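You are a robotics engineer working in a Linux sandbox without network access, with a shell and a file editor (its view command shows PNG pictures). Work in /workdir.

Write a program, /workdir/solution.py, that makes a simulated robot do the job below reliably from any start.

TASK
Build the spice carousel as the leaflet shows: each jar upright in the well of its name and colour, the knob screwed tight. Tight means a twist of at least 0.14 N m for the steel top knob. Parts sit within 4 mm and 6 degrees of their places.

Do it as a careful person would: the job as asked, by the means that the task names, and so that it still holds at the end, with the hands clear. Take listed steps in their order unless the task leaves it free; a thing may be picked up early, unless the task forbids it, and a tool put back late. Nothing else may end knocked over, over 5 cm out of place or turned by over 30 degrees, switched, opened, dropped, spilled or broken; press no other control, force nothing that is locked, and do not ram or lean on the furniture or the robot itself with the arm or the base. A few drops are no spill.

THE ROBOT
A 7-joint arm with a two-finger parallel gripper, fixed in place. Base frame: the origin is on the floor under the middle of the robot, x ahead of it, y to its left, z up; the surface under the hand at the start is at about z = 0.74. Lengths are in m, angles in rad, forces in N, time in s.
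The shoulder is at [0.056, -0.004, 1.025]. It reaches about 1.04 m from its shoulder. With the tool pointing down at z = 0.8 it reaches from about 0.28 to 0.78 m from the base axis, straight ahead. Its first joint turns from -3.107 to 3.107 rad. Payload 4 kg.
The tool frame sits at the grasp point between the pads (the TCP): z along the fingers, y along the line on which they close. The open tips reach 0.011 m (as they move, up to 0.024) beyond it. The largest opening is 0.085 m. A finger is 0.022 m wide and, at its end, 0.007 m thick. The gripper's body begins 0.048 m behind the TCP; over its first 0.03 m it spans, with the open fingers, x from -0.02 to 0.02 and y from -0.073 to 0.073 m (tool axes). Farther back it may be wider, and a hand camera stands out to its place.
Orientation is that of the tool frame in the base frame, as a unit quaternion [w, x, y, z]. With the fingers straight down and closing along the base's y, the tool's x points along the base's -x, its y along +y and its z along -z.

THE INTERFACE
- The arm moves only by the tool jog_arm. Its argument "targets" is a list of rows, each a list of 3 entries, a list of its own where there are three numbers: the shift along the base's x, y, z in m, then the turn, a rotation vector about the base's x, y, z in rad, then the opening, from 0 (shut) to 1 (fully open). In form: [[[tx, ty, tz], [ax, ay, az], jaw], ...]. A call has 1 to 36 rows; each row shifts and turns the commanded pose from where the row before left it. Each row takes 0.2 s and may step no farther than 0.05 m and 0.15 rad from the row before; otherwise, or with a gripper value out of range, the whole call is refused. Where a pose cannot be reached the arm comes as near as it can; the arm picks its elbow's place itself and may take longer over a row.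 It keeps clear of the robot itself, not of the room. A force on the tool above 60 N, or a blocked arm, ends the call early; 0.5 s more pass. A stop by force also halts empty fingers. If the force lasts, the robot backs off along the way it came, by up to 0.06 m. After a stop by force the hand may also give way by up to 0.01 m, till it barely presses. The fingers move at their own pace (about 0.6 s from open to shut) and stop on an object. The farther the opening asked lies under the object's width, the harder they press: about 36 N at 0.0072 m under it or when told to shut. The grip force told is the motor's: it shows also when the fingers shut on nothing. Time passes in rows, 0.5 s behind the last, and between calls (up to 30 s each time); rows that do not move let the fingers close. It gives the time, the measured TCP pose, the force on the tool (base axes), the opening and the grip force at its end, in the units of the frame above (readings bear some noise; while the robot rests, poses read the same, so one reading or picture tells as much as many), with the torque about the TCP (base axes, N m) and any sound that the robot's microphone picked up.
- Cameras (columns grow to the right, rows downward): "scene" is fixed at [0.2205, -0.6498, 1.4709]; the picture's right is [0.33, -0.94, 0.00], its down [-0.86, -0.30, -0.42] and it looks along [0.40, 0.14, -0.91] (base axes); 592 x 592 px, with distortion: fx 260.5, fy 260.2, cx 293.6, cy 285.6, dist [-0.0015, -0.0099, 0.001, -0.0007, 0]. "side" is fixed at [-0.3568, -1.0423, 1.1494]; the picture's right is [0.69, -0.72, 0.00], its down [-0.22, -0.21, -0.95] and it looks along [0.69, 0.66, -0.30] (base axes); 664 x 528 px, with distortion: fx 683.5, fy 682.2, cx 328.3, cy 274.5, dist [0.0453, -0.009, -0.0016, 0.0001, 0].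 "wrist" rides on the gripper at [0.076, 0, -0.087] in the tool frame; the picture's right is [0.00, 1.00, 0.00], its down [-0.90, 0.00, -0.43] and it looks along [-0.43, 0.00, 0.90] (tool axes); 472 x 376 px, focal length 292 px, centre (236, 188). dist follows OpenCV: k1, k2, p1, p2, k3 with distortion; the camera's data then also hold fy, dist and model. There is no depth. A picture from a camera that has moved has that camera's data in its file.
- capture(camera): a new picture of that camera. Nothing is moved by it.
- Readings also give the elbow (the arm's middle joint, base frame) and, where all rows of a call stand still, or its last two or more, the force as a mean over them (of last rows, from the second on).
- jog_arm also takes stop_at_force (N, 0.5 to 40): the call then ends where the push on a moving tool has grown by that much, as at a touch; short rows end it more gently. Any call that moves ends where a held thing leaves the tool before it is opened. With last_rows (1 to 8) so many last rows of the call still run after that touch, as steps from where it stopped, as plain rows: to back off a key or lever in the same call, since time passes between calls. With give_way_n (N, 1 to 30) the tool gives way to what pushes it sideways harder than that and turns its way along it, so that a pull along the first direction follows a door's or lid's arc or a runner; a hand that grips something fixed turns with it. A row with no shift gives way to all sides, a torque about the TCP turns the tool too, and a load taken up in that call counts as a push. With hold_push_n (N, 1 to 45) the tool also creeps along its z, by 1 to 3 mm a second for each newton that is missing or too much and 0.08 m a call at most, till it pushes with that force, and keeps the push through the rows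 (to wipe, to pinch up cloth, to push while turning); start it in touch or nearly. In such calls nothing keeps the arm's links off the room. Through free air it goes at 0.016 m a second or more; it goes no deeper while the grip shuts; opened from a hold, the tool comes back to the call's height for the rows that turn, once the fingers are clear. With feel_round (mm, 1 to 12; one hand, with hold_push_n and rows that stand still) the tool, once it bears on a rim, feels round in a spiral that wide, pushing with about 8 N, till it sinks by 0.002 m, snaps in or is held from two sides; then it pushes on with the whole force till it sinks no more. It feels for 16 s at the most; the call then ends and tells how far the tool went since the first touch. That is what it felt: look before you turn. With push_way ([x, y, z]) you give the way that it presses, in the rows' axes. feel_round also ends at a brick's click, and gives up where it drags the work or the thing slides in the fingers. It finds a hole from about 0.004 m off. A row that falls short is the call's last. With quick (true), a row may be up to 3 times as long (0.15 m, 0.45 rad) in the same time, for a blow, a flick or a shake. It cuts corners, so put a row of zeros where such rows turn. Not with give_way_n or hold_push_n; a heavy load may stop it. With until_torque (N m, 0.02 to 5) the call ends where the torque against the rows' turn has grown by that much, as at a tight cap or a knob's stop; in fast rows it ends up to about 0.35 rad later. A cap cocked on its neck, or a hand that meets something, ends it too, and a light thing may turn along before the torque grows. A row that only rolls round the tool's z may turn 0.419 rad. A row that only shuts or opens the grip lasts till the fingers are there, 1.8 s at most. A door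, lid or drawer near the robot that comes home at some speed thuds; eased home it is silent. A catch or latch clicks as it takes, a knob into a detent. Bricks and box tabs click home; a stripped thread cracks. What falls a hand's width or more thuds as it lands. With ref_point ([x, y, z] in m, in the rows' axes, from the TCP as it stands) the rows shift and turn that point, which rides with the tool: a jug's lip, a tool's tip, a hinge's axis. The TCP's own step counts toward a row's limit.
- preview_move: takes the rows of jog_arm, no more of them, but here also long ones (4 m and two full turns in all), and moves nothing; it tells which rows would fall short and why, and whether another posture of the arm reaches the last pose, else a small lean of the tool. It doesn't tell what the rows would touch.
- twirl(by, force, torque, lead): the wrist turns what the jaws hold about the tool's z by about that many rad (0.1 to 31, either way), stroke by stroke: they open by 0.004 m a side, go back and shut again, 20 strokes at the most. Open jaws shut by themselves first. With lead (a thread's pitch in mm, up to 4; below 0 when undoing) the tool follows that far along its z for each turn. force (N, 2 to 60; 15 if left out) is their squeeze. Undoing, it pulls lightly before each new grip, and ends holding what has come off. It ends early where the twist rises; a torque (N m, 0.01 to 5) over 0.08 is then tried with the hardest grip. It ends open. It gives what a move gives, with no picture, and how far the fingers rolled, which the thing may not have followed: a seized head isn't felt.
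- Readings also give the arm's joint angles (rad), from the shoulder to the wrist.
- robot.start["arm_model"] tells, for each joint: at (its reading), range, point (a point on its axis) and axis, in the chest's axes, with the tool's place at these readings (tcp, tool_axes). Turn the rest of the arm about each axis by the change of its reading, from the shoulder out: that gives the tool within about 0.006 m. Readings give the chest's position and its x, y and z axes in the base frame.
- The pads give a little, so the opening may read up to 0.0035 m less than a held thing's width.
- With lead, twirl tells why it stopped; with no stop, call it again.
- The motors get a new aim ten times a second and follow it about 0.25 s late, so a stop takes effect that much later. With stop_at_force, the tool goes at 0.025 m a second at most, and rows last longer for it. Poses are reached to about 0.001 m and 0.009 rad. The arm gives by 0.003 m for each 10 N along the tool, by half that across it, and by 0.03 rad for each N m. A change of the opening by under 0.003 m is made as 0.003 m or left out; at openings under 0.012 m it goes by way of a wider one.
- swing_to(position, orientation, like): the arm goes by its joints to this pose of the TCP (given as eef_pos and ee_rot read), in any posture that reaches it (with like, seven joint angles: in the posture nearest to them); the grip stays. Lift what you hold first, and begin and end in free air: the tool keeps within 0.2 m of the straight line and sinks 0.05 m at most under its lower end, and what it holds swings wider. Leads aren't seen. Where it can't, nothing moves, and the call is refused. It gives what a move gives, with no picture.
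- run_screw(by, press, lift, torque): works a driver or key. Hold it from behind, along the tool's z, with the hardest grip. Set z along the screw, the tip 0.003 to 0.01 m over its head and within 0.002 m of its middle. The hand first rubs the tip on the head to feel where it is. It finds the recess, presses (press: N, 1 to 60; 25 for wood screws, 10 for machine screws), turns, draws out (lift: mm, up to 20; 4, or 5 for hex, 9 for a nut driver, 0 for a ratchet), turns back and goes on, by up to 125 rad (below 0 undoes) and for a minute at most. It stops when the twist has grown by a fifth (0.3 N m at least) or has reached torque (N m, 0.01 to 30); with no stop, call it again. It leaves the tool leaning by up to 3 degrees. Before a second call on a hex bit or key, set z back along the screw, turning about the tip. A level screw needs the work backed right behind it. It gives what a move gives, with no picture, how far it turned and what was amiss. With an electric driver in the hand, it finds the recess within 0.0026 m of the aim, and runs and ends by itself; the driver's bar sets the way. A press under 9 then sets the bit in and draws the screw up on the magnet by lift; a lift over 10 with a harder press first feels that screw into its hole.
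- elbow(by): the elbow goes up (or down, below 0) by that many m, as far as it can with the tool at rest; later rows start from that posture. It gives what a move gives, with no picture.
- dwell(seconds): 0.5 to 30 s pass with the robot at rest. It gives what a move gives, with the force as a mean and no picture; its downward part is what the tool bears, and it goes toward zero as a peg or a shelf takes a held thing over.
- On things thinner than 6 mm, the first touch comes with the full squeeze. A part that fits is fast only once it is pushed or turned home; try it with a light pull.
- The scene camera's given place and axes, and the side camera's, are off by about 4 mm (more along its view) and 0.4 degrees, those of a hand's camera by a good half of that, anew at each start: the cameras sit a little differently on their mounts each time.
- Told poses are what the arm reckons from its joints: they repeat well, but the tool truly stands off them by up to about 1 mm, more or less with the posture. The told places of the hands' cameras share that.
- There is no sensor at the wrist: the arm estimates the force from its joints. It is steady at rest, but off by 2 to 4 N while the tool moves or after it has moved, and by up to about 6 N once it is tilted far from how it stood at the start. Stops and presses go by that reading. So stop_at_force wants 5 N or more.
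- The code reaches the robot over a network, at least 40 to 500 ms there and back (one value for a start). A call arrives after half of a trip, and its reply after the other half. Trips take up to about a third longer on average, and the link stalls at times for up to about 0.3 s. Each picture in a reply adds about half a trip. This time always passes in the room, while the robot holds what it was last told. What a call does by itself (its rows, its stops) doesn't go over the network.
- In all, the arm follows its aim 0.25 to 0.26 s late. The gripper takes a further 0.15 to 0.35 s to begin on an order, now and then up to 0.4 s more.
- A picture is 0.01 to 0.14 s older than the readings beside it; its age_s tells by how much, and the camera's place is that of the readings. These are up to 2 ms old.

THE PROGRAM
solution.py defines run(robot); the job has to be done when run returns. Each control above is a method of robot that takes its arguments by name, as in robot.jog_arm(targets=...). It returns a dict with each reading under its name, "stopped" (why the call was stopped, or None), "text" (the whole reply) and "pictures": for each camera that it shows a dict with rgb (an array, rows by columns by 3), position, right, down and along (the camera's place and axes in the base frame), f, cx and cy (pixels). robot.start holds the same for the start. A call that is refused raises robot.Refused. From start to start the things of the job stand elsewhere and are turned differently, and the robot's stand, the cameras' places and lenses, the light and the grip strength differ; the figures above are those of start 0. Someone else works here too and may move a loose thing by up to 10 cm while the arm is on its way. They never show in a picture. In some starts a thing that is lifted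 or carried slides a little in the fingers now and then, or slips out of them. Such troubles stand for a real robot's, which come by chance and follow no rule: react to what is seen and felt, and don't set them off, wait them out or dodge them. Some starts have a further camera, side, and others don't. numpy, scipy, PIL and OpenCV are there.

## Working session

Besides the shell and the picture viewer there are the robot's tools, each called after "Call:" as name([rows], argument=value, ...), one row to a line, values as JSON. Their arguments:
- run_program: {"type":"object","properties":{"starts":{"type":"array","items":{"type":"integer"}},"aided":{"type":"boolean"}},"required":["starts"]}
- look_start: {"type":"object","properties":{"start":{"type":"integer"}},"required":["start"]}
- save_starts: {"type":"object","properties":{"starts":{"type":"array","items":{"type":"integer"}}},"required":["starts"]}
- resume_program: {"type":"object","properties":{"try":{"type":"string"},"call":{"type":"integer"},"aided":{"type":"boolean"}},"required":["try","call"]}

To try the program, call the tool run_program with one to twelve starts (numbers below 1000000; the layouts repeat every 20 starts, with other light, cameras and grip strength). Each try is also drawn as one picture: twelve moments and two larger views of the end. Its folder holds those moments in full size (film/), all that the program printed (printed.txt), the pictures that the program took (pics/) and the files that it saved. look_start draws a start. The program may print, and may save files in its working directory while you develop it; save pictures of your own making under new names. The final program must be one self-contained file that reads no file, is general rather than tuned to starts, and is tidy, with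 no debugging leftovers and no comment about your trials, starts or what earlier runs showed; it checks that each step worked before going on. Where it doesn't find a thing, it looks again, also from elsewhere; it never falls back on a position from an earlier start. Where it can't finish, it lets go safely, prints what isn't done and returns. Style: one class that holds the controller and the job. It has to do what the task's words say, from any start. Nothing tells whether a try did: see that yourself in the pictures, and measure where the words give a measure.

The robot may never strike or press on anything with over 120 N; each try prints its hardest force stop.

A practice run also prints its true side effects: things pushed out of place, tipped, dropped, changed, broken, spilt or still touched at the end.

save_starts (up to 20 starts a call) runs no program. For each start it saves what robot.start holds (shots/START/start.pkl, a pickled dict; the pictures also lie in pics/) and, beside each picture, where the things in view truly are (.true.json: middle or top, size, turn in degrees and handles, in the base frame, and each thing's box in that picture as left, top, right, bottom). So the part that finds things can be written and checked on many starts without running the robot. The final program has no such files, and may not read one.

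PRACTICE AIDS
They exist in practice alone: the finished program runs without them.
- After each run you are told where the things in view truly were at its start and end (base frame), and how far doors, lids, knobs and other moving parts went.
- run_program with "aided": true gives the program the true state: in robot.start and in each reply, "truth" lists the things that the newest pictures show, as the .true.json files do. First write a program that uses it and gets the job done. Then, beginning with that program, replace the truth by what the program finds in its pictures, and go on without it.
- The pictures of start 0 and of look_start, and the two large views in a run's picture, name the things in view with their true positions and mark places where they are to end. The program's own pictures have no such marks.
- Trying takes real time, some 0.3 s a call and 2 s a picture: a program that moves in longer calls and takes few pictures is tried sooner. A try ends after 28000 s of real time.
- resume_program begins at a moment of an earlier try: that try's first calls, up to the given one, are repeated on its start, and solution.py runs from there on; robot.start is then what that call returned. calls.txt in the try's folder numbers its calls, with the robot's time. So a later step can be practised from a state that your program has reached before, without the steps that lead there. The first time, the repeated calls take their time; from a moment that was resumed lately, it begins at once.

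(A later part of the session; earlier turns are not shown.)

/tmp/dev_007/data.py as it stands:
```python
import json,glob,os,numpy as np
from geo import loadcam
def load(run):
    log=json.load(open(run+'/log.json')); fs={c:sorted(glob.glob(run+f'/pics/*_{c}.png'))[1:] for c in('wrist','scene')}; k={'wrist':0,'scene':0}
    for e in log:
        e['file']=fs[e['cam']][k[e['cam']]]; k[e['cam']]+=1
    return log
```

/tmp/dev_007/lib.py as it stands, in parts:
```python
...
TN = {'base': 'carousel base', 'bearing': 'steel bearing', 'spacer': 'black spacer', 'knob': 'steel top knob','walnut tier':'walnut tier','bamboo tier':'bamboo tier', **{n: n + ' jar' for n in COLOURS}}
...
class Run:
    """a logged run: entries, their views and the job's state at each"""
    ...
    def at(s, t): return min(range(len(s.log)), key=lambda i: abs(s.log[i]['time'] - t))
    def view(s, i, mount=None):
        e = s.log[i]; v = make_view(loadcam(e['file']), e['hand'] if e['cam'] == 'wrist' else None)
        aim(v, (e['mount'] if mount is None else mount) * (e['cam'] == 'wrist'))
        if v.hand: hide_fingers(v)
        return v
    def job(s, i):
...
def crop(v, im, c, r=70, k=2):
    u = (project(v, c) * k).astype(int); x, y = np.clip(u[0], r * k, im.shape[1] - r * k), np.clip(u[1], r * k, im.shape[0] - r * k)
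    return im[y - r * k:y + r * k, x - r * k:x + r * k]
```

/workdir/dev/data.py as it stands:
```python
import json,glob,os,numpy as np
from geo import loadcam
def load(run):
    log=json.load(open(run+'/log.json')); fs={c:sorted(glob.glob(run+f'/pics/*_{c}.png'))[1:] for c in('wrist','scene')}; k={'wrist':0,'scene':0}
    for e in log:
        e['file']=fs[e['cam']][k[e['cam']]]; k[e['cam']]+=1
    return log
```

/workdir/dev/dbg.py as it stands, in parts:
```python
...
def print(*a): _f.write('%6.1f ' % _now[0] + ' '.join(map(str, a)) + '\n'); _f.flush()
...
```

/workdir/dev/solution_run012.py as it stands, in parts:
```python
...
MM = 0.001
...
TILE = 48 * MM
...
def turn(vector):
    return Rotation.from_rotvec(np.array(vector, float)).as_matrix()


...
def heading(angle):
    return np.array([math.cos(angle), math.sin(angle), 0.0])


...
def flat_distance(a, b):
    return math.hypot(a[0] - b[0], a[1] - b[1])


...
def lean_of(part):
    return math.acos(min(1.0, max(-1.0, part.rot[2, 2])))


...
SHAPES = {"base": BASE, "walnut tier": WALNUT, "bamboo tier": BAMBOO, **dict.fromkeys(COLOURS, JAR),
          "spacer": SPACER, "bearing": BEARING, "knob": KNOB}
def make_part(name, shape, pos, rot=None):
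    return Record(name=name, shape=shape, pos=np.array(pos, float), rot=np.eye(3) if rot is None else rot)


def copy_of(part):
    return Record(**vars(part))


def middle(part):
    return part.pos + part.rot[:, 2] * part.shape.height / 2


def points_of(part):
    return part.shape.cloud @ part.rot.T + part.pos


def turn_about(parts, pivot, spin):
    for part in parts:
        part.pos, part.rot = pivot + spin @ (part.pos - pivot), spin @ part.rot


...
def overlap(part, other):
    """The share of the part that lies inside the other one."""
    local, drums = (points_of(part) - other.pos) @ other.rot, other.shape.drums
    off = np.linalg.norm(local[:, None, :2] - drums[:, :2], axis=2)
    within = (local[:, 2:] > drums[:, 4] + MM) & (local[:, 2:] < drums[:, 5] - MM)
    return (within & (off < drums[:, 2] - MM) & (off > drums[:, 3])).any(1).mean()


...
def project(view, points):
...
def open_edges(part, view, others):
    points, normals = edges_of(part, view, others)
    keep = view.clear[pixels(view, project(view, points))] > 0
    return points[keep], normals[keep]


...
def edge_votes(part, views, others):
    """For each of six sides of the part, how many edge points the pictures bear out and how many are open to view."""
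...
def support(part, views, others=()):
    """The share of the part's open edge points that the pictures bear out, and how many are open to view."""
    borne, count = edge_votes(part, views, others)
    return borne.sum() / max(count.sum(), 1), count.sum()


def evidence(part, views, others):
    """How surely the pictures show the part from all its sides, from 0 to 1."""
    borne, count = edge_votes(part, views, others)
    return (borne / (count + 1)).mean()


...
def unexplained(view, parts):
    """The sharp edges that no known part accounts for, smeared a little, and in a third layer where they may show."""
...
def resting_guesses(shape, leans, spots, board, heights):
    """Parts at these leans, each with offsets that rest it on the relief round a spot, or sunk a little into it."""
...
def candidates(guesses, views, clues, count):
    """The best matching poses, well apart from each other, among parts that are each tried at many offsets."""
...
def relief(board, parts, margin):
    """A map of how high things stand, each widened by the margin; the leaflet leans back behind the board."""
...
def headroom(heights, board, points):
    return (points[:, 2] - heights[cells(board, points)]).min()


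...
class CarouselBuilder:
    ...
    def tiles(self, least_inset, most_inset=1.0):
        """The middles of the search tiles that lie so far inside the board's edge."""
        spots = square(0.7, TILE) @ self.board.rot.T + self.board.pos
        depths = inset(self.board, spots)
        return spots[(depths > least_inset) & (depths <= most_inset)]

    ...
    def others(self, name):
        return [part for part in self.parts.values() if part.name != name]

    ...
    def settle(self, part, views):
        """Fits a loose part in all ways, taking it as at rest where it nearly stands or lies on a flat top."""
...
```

View /workdir/v/a.png

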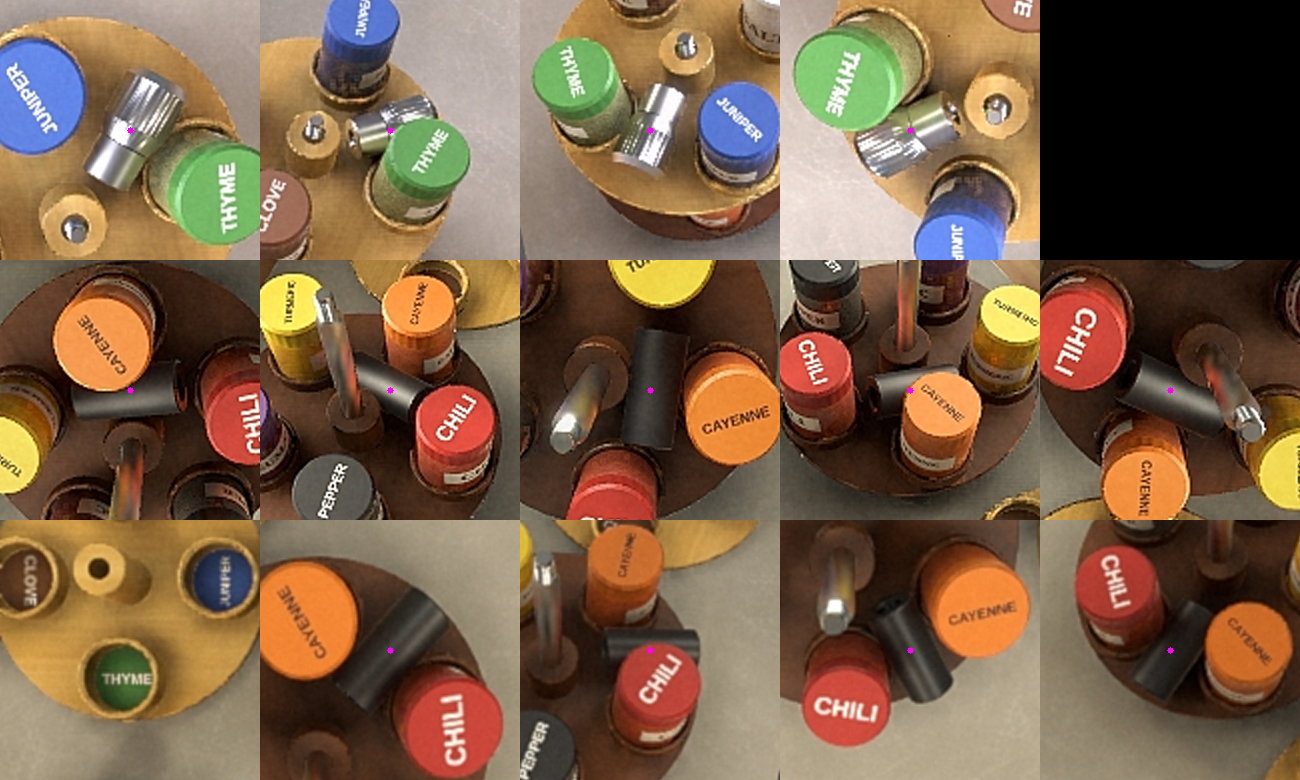

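```bash
cd /workdir; cat > dev/c2.py <<'EOF'
from lib import *
import sys
CASES={'65':('011_start65',859,948.5,'knob'),'64':('011_start64',457,517,'spacer'),'70':('011_start70',440,505,'spacer')}
def load_case(k):
    run,t0,t1,name=CASES[k]; R=Run(run); ids=[i for i,e in enumerate(R.log) if t0<e['time']<=t1 and e['cam']=='wrist']
    if k=='65': ids=[i for i in ids if R.log[i]['time']>890]
    j=R.job(ids[-1] if k!='65' else R.at(865)); j.parts.pop(name,None); j.held=None
    return R,ids,j,[R.view(i) for i in ids],name
if __name__=='__main__':
  for k in sys.argv[1:]:
    R,ids,j,views,name=load_case(k); t=R.log[ids[-1]]['truth'][TN[name]]; c=np.array(t['centre']); print(k,len(views),t)
    shape=SHAPES[name]; clues=[unexplained(v,j.parts.values()) for v in views]
    nearby=[s for s in j.tiles(-TILE) if flat_distance(s,j.parts['base'].pos)<0.15]
    for margin in (-2,-6):
        t0=time.time(); heights=relief(j.board,j.parts.values(),margin*MM)
        g=[*resting_guesses(shape,(0,0.12,0.28,0.55,0.9,1.25,math.pi/2),nearby,j.board,heights)]
        out=[]
        for n,cand in enumerate(candidates(g,views,clues,25)):
            d0=np.linalg.norm(middle(cand)-c); l0=lean_of(cand); s=j.settle(cand,views)
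            out.append((n,round(d0*1000),round(math.degrees(l0)),round(np.linalg.norm(middle(cand)-c)*1000),round(math.degrees(lean_of(cand))),round(s,2),round(1000*headroom(relief(j.board,j.parts.values(),2*MM),j.board,points_of(cand)))))
        print(margin,len(g),'%.0fs'%(time.time()-t0)); print('  ',[o for o in out if o[3]<15 or o[5]>0.35])
EOF
python3 dev/c2.py 64 & python3 dev/c2.py 65 70; wait
```

```text
65 11 {'name': 'steel top knob', 'centre': [0.416, -0.439, 0.878], 'size': [0.03, 0.03, 0.048], 'yaw': -94.0, 'tilt': 90, 'foot_top_z': [0.862, 0.894]}
-2 5128 62s
   [(1, 76, 72, 72, 65, np.float64(0.37), -19), (12, 7, 90, 4, 94, np.float64(0.33), -50), (17, 113, 72, 114, 68, np.float64(0.37), -15)]
64 12 {'name': 'black spacer', 'centre': [0.427, -0.436, 0.796], 'size': [0.025, 0.025, 0.052], 'yaw': -162.0, 'tilt': 102, 'foot_top_z': [0.774, 0.819]}
-2 5429 69s
   [(1, 7, 90, 9, 86, np.float64(0.32), -42), (12, 7, 72, 7, 87, np.float64(0.27), -40)]Traceback (most recent call last):
  File "/workdir/dev/c2.py", line 15, in <module>
    t0=time.time(); heights=relief(j.board,j.parts.values(),margin*MM)
                            ~~~~~~^^^^^^^^^^^^^^^^^^^^^^^^^^^^^^^^^^^^
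  File "/workdir/solution.py", line 709, in relief
    cv2.circle(tops, (int(column), int(row)), round((radius + margin) / RELIEF_CELL), float(top), -1)
    ~~~~~~~~~~^^^^^^^^^^^^^^^^^^^^^^^^^^^^^^^^^^^^^^^^^^^^^^^^^^^^^^^^^^^^^^^^^^^^^^^^^^^^^^^^^^^^^^^
cv2.error: OpenCV(4.12.0) /io/opencv/modules/imgproc/src/drawing.cpp:1912: error: (-215:Assertion failed) radius >= 0 && thickness <= MAX_THICKNESS && 0 <= shift && shift <= XY_SHIFT in function 'circle'

Traceback (most recent call last):
  File "/workdir/dev/c2.py", line 15, in <module>
    t0=time.time(); heights=relief(j.board,j.parts.values(),margin*MM)
                            ~~~~~~^^^^^^^^^^^^^^^^^^^^^^^^^^^^^^^^^^^^
  File "/workdir/solution.py", line 709, in relief
    cv2.circle(tops, (int(column), int(row)), round((radius + margin) / RELIEF_CELL), float(top), -1)
    ~~~~~~~~~~^^^^^^^^^^^^^^^^^^^^^^^^^^^^^^^^^^^^^^^^^^^^^^^^^^^^^^^^^^^^^^^^^^^^^^^^^^^^^^^^^^^^^^^
cv2.error: OpenCV(4.12.0) /io/opencv/modules/imgproc/src/drawing.cpp:1912: error: (-215:Assertion failed) radius >= 0 && thickness <= MAX_THICKNESS && 0 <= shift && shift <= XY_SHIFT in function 'circle'
```

```bash
cd /workdir; cat > dev/c3.py <<'EOF'
from c2 import *
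rows=[]
for k in ('65','64','70'):
    R,ids,j,views,name=load_case(k); t=R.log[ids[-1]]['truth'][TN[name]]; c=np.array(t['centre'])+[0,0,0.001]
    shape=SHAPES[name]; res=[]
    for a in np.arange(0,360,6):
        rot=turn(math.radians(t['tilt'])*heading(math.radians(a))); p=make_part(name,shape,c-rot[:,2]*shape.height/2,rot)
        res.append((evidence(p,views,j.others(name)),a,p))
    e,a,p=max(res,key=lambda r:r[0]); q=copy_of(p); s=j.settle(q,views)
    print(k,'truth ev',round(e,2),a,'settled',round(s,2),(middle(q)-c)*1000,math.degrees(lean_of(q)),edge_votes(q,views,j.others(name)))
    print('   per view',[('%.2f/%d'%support(q,[v],j.others(name))) for v in views])
    pickle.dump((q.pos,q.rot),open(f'dev/true{k}.pkl','wb'))
    ims=[]
    for v in views[-5:]:
        im=cv2.resize(v.rgb.astype(np.uint8),None,fx=3,fy=3,interpolation=cv2.INTER_CUBIC)
        pts,_=open_edges(q,v,j.others(name))
        for u in project(v,pts): cv2.circle(im,tuple(((u+0.5)*3).astype(int)),1,(0,255,255),-1)
        ims.append(crop(v,im,c,45,3))
    rows.append(np.hstack(ims))
cv2.imwrite('v/a.png',np.vstack(rows)[...,::-1])
EOF
python3 dev/c3.py
```

```text
65 truth ev 0.47 264 settled 0.37 [-0.4223  2.3165  0.0044] 85.08412346692013 (array([ 9.2089, 16.9194, 47.3622, 10.8743, 57.1311, 33.5774]), array([ 30.,  59.,  95.,  33., 115., 108.]))
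   per view ['0.00/0', '0.00/0', '0.60/48', '0.46/74', '0.30/90', '0.00/0', '0.00/0', '0.48/81', '0.26/33', '0.34/65', '0.32/49']
64 truth ev 0.44 30 settled 0.58 [-0.0737 -0.8921  0.4879] 103.18471525544666 (array([78.1207, 22.034 , 17.2944, 69.8191, 16.3608, 15.6565]), array([ 96.,  50.,  39., 100.,  29.,  26.]))
   per view ['0.00/0', '0.31/8', '0.69/32', '0.67/48', '0.64/39', '0.54/27', '0.00/0', '0.71/40', '0.60/21', '0.73/49', '0.61/32', '0.61/44']
70 truth ev 0.37 246 settled 0.43 [-0.2192 -1.5985 -2.8836] 91.28129529450383 (array([ 0.7761, 39.4724, 45.7397,  2.8232, 71.5371, 24.5051]), array([  9., 111.,  68.,   4., 123.,  67.]))
   per view ['0.00/0', '0.18/6', '0.58/33', '0.48/49', '0.39/42', '0.60/36', '0.00/0', '0.46/49', '0.54/32', '0.46/54', '0.44/38', '0.52/43']
```

View /workdir/v/a.png

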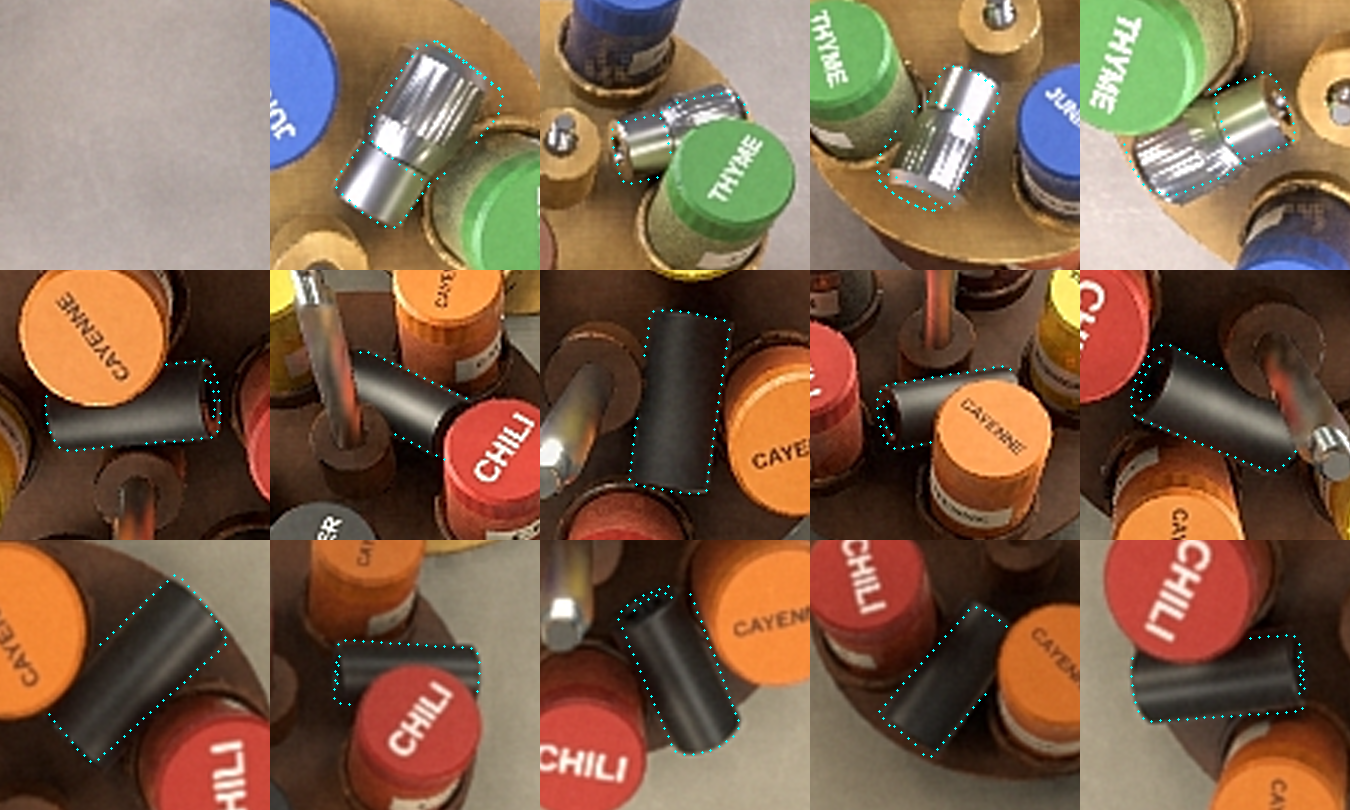

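```bash
cd /workdir; cat > dev/c4.py <<'EOF'
from c2 import *
def polish(j,part,views,rounds,size):
    rng=np.random.default_rng(0); best=(j.settle(part,views),part); tr=[]
    for _ in range(rounds):
        trial=copy_of(best[1]); trial.pos=trial.pos+rng.normal(0,size*MM,3); turn_about([trial],middle(trial),turn(rng.normal(0,size/30,3)))
        best=max(best,(j.settle(trial,views),trial),key=lambda x:x[0]); tr.append(round(float(best[0]),2))
    return best,tr
for k in sys.argv[1:]:
    R,ids,j,views,name=load_case(k); t=R.log[ids[-1]]['truth'][TN[name]]; c=np.array(t['centre'])+[0,0,0.001]
    shape=SHAPES[name]; clues=[unexplained(v,j.parts.values()) for v in views]
    f=f'dev/cand{k}.pkl'
    if not os.path.exists(f):
        nearby=[s for s in j.tiles(-TILE) if flat_distance(s,j.parts['base'].pos)<0.15]
        heights=relief(j.board,j.parts.values(),-2*MM)
        g=[*resting_guesses(shape,(0,0.12,0.28,0.55,0.9,1.25,math.pi/2),nearby,j.board,heights)]
        pickle.dump([(p.pos,p.rot) for p in candidates(g,views,clues,25)],open(f,'wb'))
    cands=[make_part('',shape,*p) for p in pickle.load(open(f,'rb'))]
    sc=[(j.settle(p,views),p) for p in cands]; sc.sort(key=lambda x:-x[0])
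    for s,p in sc[:8]:
        t0=time.time(); (s2,q),tr=polish(j,copy_of(p),views,16,3)
        print(k,round(s,2),round(1000*np.linalg.norm(middle(p)-c)),'->',round(s2,2),((middle(q)-c)*1000).round(1),round(math.degrees(lean_of(q))),'ov',round(max(max(overlap(q,o),overlap(o,q)) for o in j.parts.values()),2),tr[::2],'%.0fs'%(time.time()-t0))
EOF
python3 dev/c4.py 64 70 > /tmp/o1 & python3 dev/c4.py 65; wait; cat /tmp/o1
```

```text
65 0.37 113 -> 0.4 [96.2 33.9 38.8] 48 ov 0.4 [0.37, 0.37, 0.38, 0.39, 0.39, 0.4, 0.4, 0.4] 3s
65 0.37 71 -> 0.4 [  6.6 -56.7  38.3] 59 ov 0.34 [0.37, 0.37, 0.37, 0.37, 0.38, 0.38, 0.4, 0.4] 3s
65 0.33 71 -> 0.37 [  2.1 -57.8  38.8] 61 ov 0.32 [0.28, 0.28, 0.28, 0.3, 0.3, 0.34, 0.37, 0.37] 3s
65 0.33 4 -> 0.37 [-0.7  1.8 -0.5] 93 ov 0.02 [0.34, 0.34, 0.37, 0.37, 0.37, 0.37, 0.37, 0.37] 3s
65 0.33 101 -> 0.35 [90.2 26.3 45.8] 68 ov 0.24 [0.32, 0.32, 0.32, 0.32, 0.32, 0.35, 0.35, 0.35] 3s
65 0.32 69 -> 0.32 [ -3.6 -54.5  41.8] 64 ov 0.28 [0.32, 0.32, 0.32, 0.32, 0.32, 0.32, 0.32, 0.32] 3s
65 0.31 70 -> 0.37 [  8.5 -54.1  36. ] 50 ov 0.42 [0.32, 0.33, 0.35, 0.35, 0.37, 0.37, 0.37, 0.37] 3s
65 0.3 115 -> 0.33 [97.  33.7 44.7] 87 ov 0.26 [0.3, 0.3, 0.32, 0.33, 0.33, 0.33, 0.33, 0.33] 3s
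64 0.32 8 -> 0.56 [-0.1 -0.9  0.6] 103 ov 0.0 [0.32, 0.32, 0.44, 0.44, 0.56, 0.56, 0.56, 0.56] 3s
64 0.28 19 -> 0.58 [-0.1 -0.9  0.5] 103 ov 0.0 [0.29, 0.3, 0.53, 0.56, 0.56, 0.57, 0.57, 0.57] 3s
64 0.27 6 -> 0.58 [ 0.  -1.2  0.6] 76 ov 0.0 [0.34, 0.38, 0.58, 0.58, 0.58, 0.58, 0.58, 0.58] 3s
64 0.25 72 -> 0.21 [ 44.9 -42.9  46.1] 56 ov 0.27 [0.2, 0.21, 0.21, 0.21, 0.21, 0.21, 0.21, 0.21] 3s
64 0.24 79 -> 0.24 [ 30.7 -44.2  55.2] 36 ov 0.22 [0.22, 0.23, 0.23, 0.23, 0.23, 0.24, 0.24, 0.24] 3s
64 0.23 199 -> 0.24 [197.7  -3.1 -40.8] 100 ov 0.0 [0.23, 0.23, 0.23, 0.23, 0.24, 0.24, 0.24, 0.24] 3s
64 0.23 74 -> 0.25 [ 41.6 -39.2  46.2] 71 ov 0.12 [0.22, 0.24, 0.25, 0.25, 0.25, 0.25, 0.25, 0.25] 3s
64 0.22 117 -> 0.24 [105.9 -44.1 -27.4] 40 ov 0.01 [0.21, 0.21, 0.21, 0.24, 0.24, 0.24, 0.24, 0.24] 3s
70 0.41 2 -> 0.56 [ 0.7 -0.9 -0.1] 83 ov 0.0 [0.45, 0.54, 0.54, 0.54, 0.54, 0.54, 0.56, 0.56] 3s
70 0.39 5 -> 0.56 [ 0.8 -0.9 -0.2] 84 ov 0.0 [0.38, 0.47, 0.53, 0.56, 0.56, 0.56, 0.56, 0.56] 3s
70 0.36 5 -> 0.54 [ 1.1 -1.  -0.1] 98 ov 0.01 [0.45, 0.45, 0.54, 0.54, 0.54, 0.54, 0.54, 0.54] 3s
70 0.35 4 -> 0.54 [ 1.2 -0.9  0.3] 98 ov 0.0 [0.43, 0.52, 0.54, 0.54, 0.54, 0.54, 0.54, 0.54] 3s
70 0.34 6 -> 0.54 [ 0.8 -0.8 -0.2] 84 ov 0.0 [0.38, 0.45, 0.53, 0.54, 0.54, 0.54, 0.54, 0.54] 3s
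70 0.27 15 -> 0.56 [ 0.9 -0.7  0.3] 83 ov 0.0 [0.27, 0.37, 0.37, 0.37, 0.47, 0.47, 0.56, 0.56] 3s
70 0.24 198 -> 0.25 [  77.2 -178.9  -37.2] 91 ov 0.0 [0.25, 0.25, 0.25, 0.25, 0.25, 0.25, 0.25, 0.25] 3s
70 0.24 91 -> 0.29 [79.9 36.5 29.6] 79 ov 0.42 [0.28, 0.28, 0.28, 0.28, 0.28, 0.28, 0.29, 0.29] 3s
```

```bash
cd /workdir; cat > dev/c5.py <<'EOF'
from c2 import *
def climb(part,views,others,rounds=150):
    rng=np.random.default_rng(0); best=(evidence(part,views,others),part)
    for size in np.geomspace(3,0.3,rounds):
        trial=copy_of(best[1]); trial.pos=trial.pos+rng.normal(0,size*MM,3); turn_about([trial],middle(trial),turn(rng.normal(0,size/25,3)))
        best=max(best,(evidence(trial,views,others),trial),key=lambda x:x[0])
    return best
for k in sys.argv[1:]:
    R,ids,j,views,name=load_case(k); t=R.log[ids[-1]]['truth'][TN[name]]; c=np.array(t['centre'])+[0,0,0.001]
    shape=SHAPES[name]; others=j.others(name)
    cands=[make_part('',shape,*p) for p in pickle.load(open(f'dev/cand{k}.pkl','rb'))]
    sc=[(j.settle(p,views),p) for p in cands]; sc.sort(key=lambda x:-x[0]); sc=[x for x in sc if max(max(overlap(x[1],o),overlap(o,x[1])) for o in others)<0.15]
    res=[]
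    for s,p in sc[:4]:
        t0=time.time(); s2,q=climb(p,views,others); res.append((s2,q))
        print(k,round(s,2),round(1000*np.linalg.norm(middle(p)-c)),'->',round(s2,2),((middle(q)-c)*1000).round(1),round(math.degrees(lean_of(q))),'ov',round(max(max(overlap(q,o),overlap(o,q)) for o in j.parts.values()),2),'%.0fs'%(time.time()-t0))
    if k=='65':
        q=max(res,key=lambda r:r[0])[1]; ims=[]; print(edge_votes(q,views,others))
        for v in [views[i] for i in (2,3,4,7,8,9,10,2)]:
            im=cv2.resize(v.rgb.astype(np.uint8),None,fx=4,fy=4,interpolation=cv2.INTER_CUBIC)
            pts,_=open_edges(q,v,j.others(name))
            for u in project(v,pts): cv2.circle(im,tuple(((u+0.5)*4).astype(int)),1,(0,255,255),-1)
            ims.append(crop(v,im,c,40,4))
        cv2.imwrite('v/a.png',np.vstack([np.hstack(ims[:4]),np.hstack(ims[4:])])[...,::-1])
EOF
python3 dev/c5.py 64 70 > /tmp/o1 & python3 dev/c5.py 65; wait; cat /tmp/o1
```

```text
65 0.33 4 -> 0.42 [-0.7  0.2 -0.5] 93 ov 0.02 3s
65 0.22 186 -> 0.33 [ -78.6  111.4 -126.9] 64 ov 0.0 3s
(array([20.8551, 29.0792, 27.4637, 26.9751, 46.7857, 33.5268]), array([ 74.,  69.,  53.,  56., 114.,  81.]))
64 0.32 8 -> 0.46 [-0.3 -0.8  4.1] 89 ov 0.0 3s
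64 0.28 19 -> 0.33 [ 2.6 -5.1 16.3] 78 ov 0.0 3s
64 0.27 6 -> 0.52 [ 0.3 -1.3  1.1] 87 ov 0.0 3s
64 0.23 199 -> 0.24 [194.5  -3.9 -37.9] 88 ov 0.0 3s
70 0.41 2 -> 0.53 [ 1.1 -0.5  1.4] 82 ov 0.0 3s
70 0.39 5 -> 0.52 [ 0.5 -1.3 -2.2] 91 ov 0.01 3s
70 0.36 5 -> 0.45 [-0.8  1.3 -6.9] 85 ov 0.11 3s
70 0.35 4 -> 0.55 [ 1.2 -1.3 -0.3] 100 ov 0.02 3s
```

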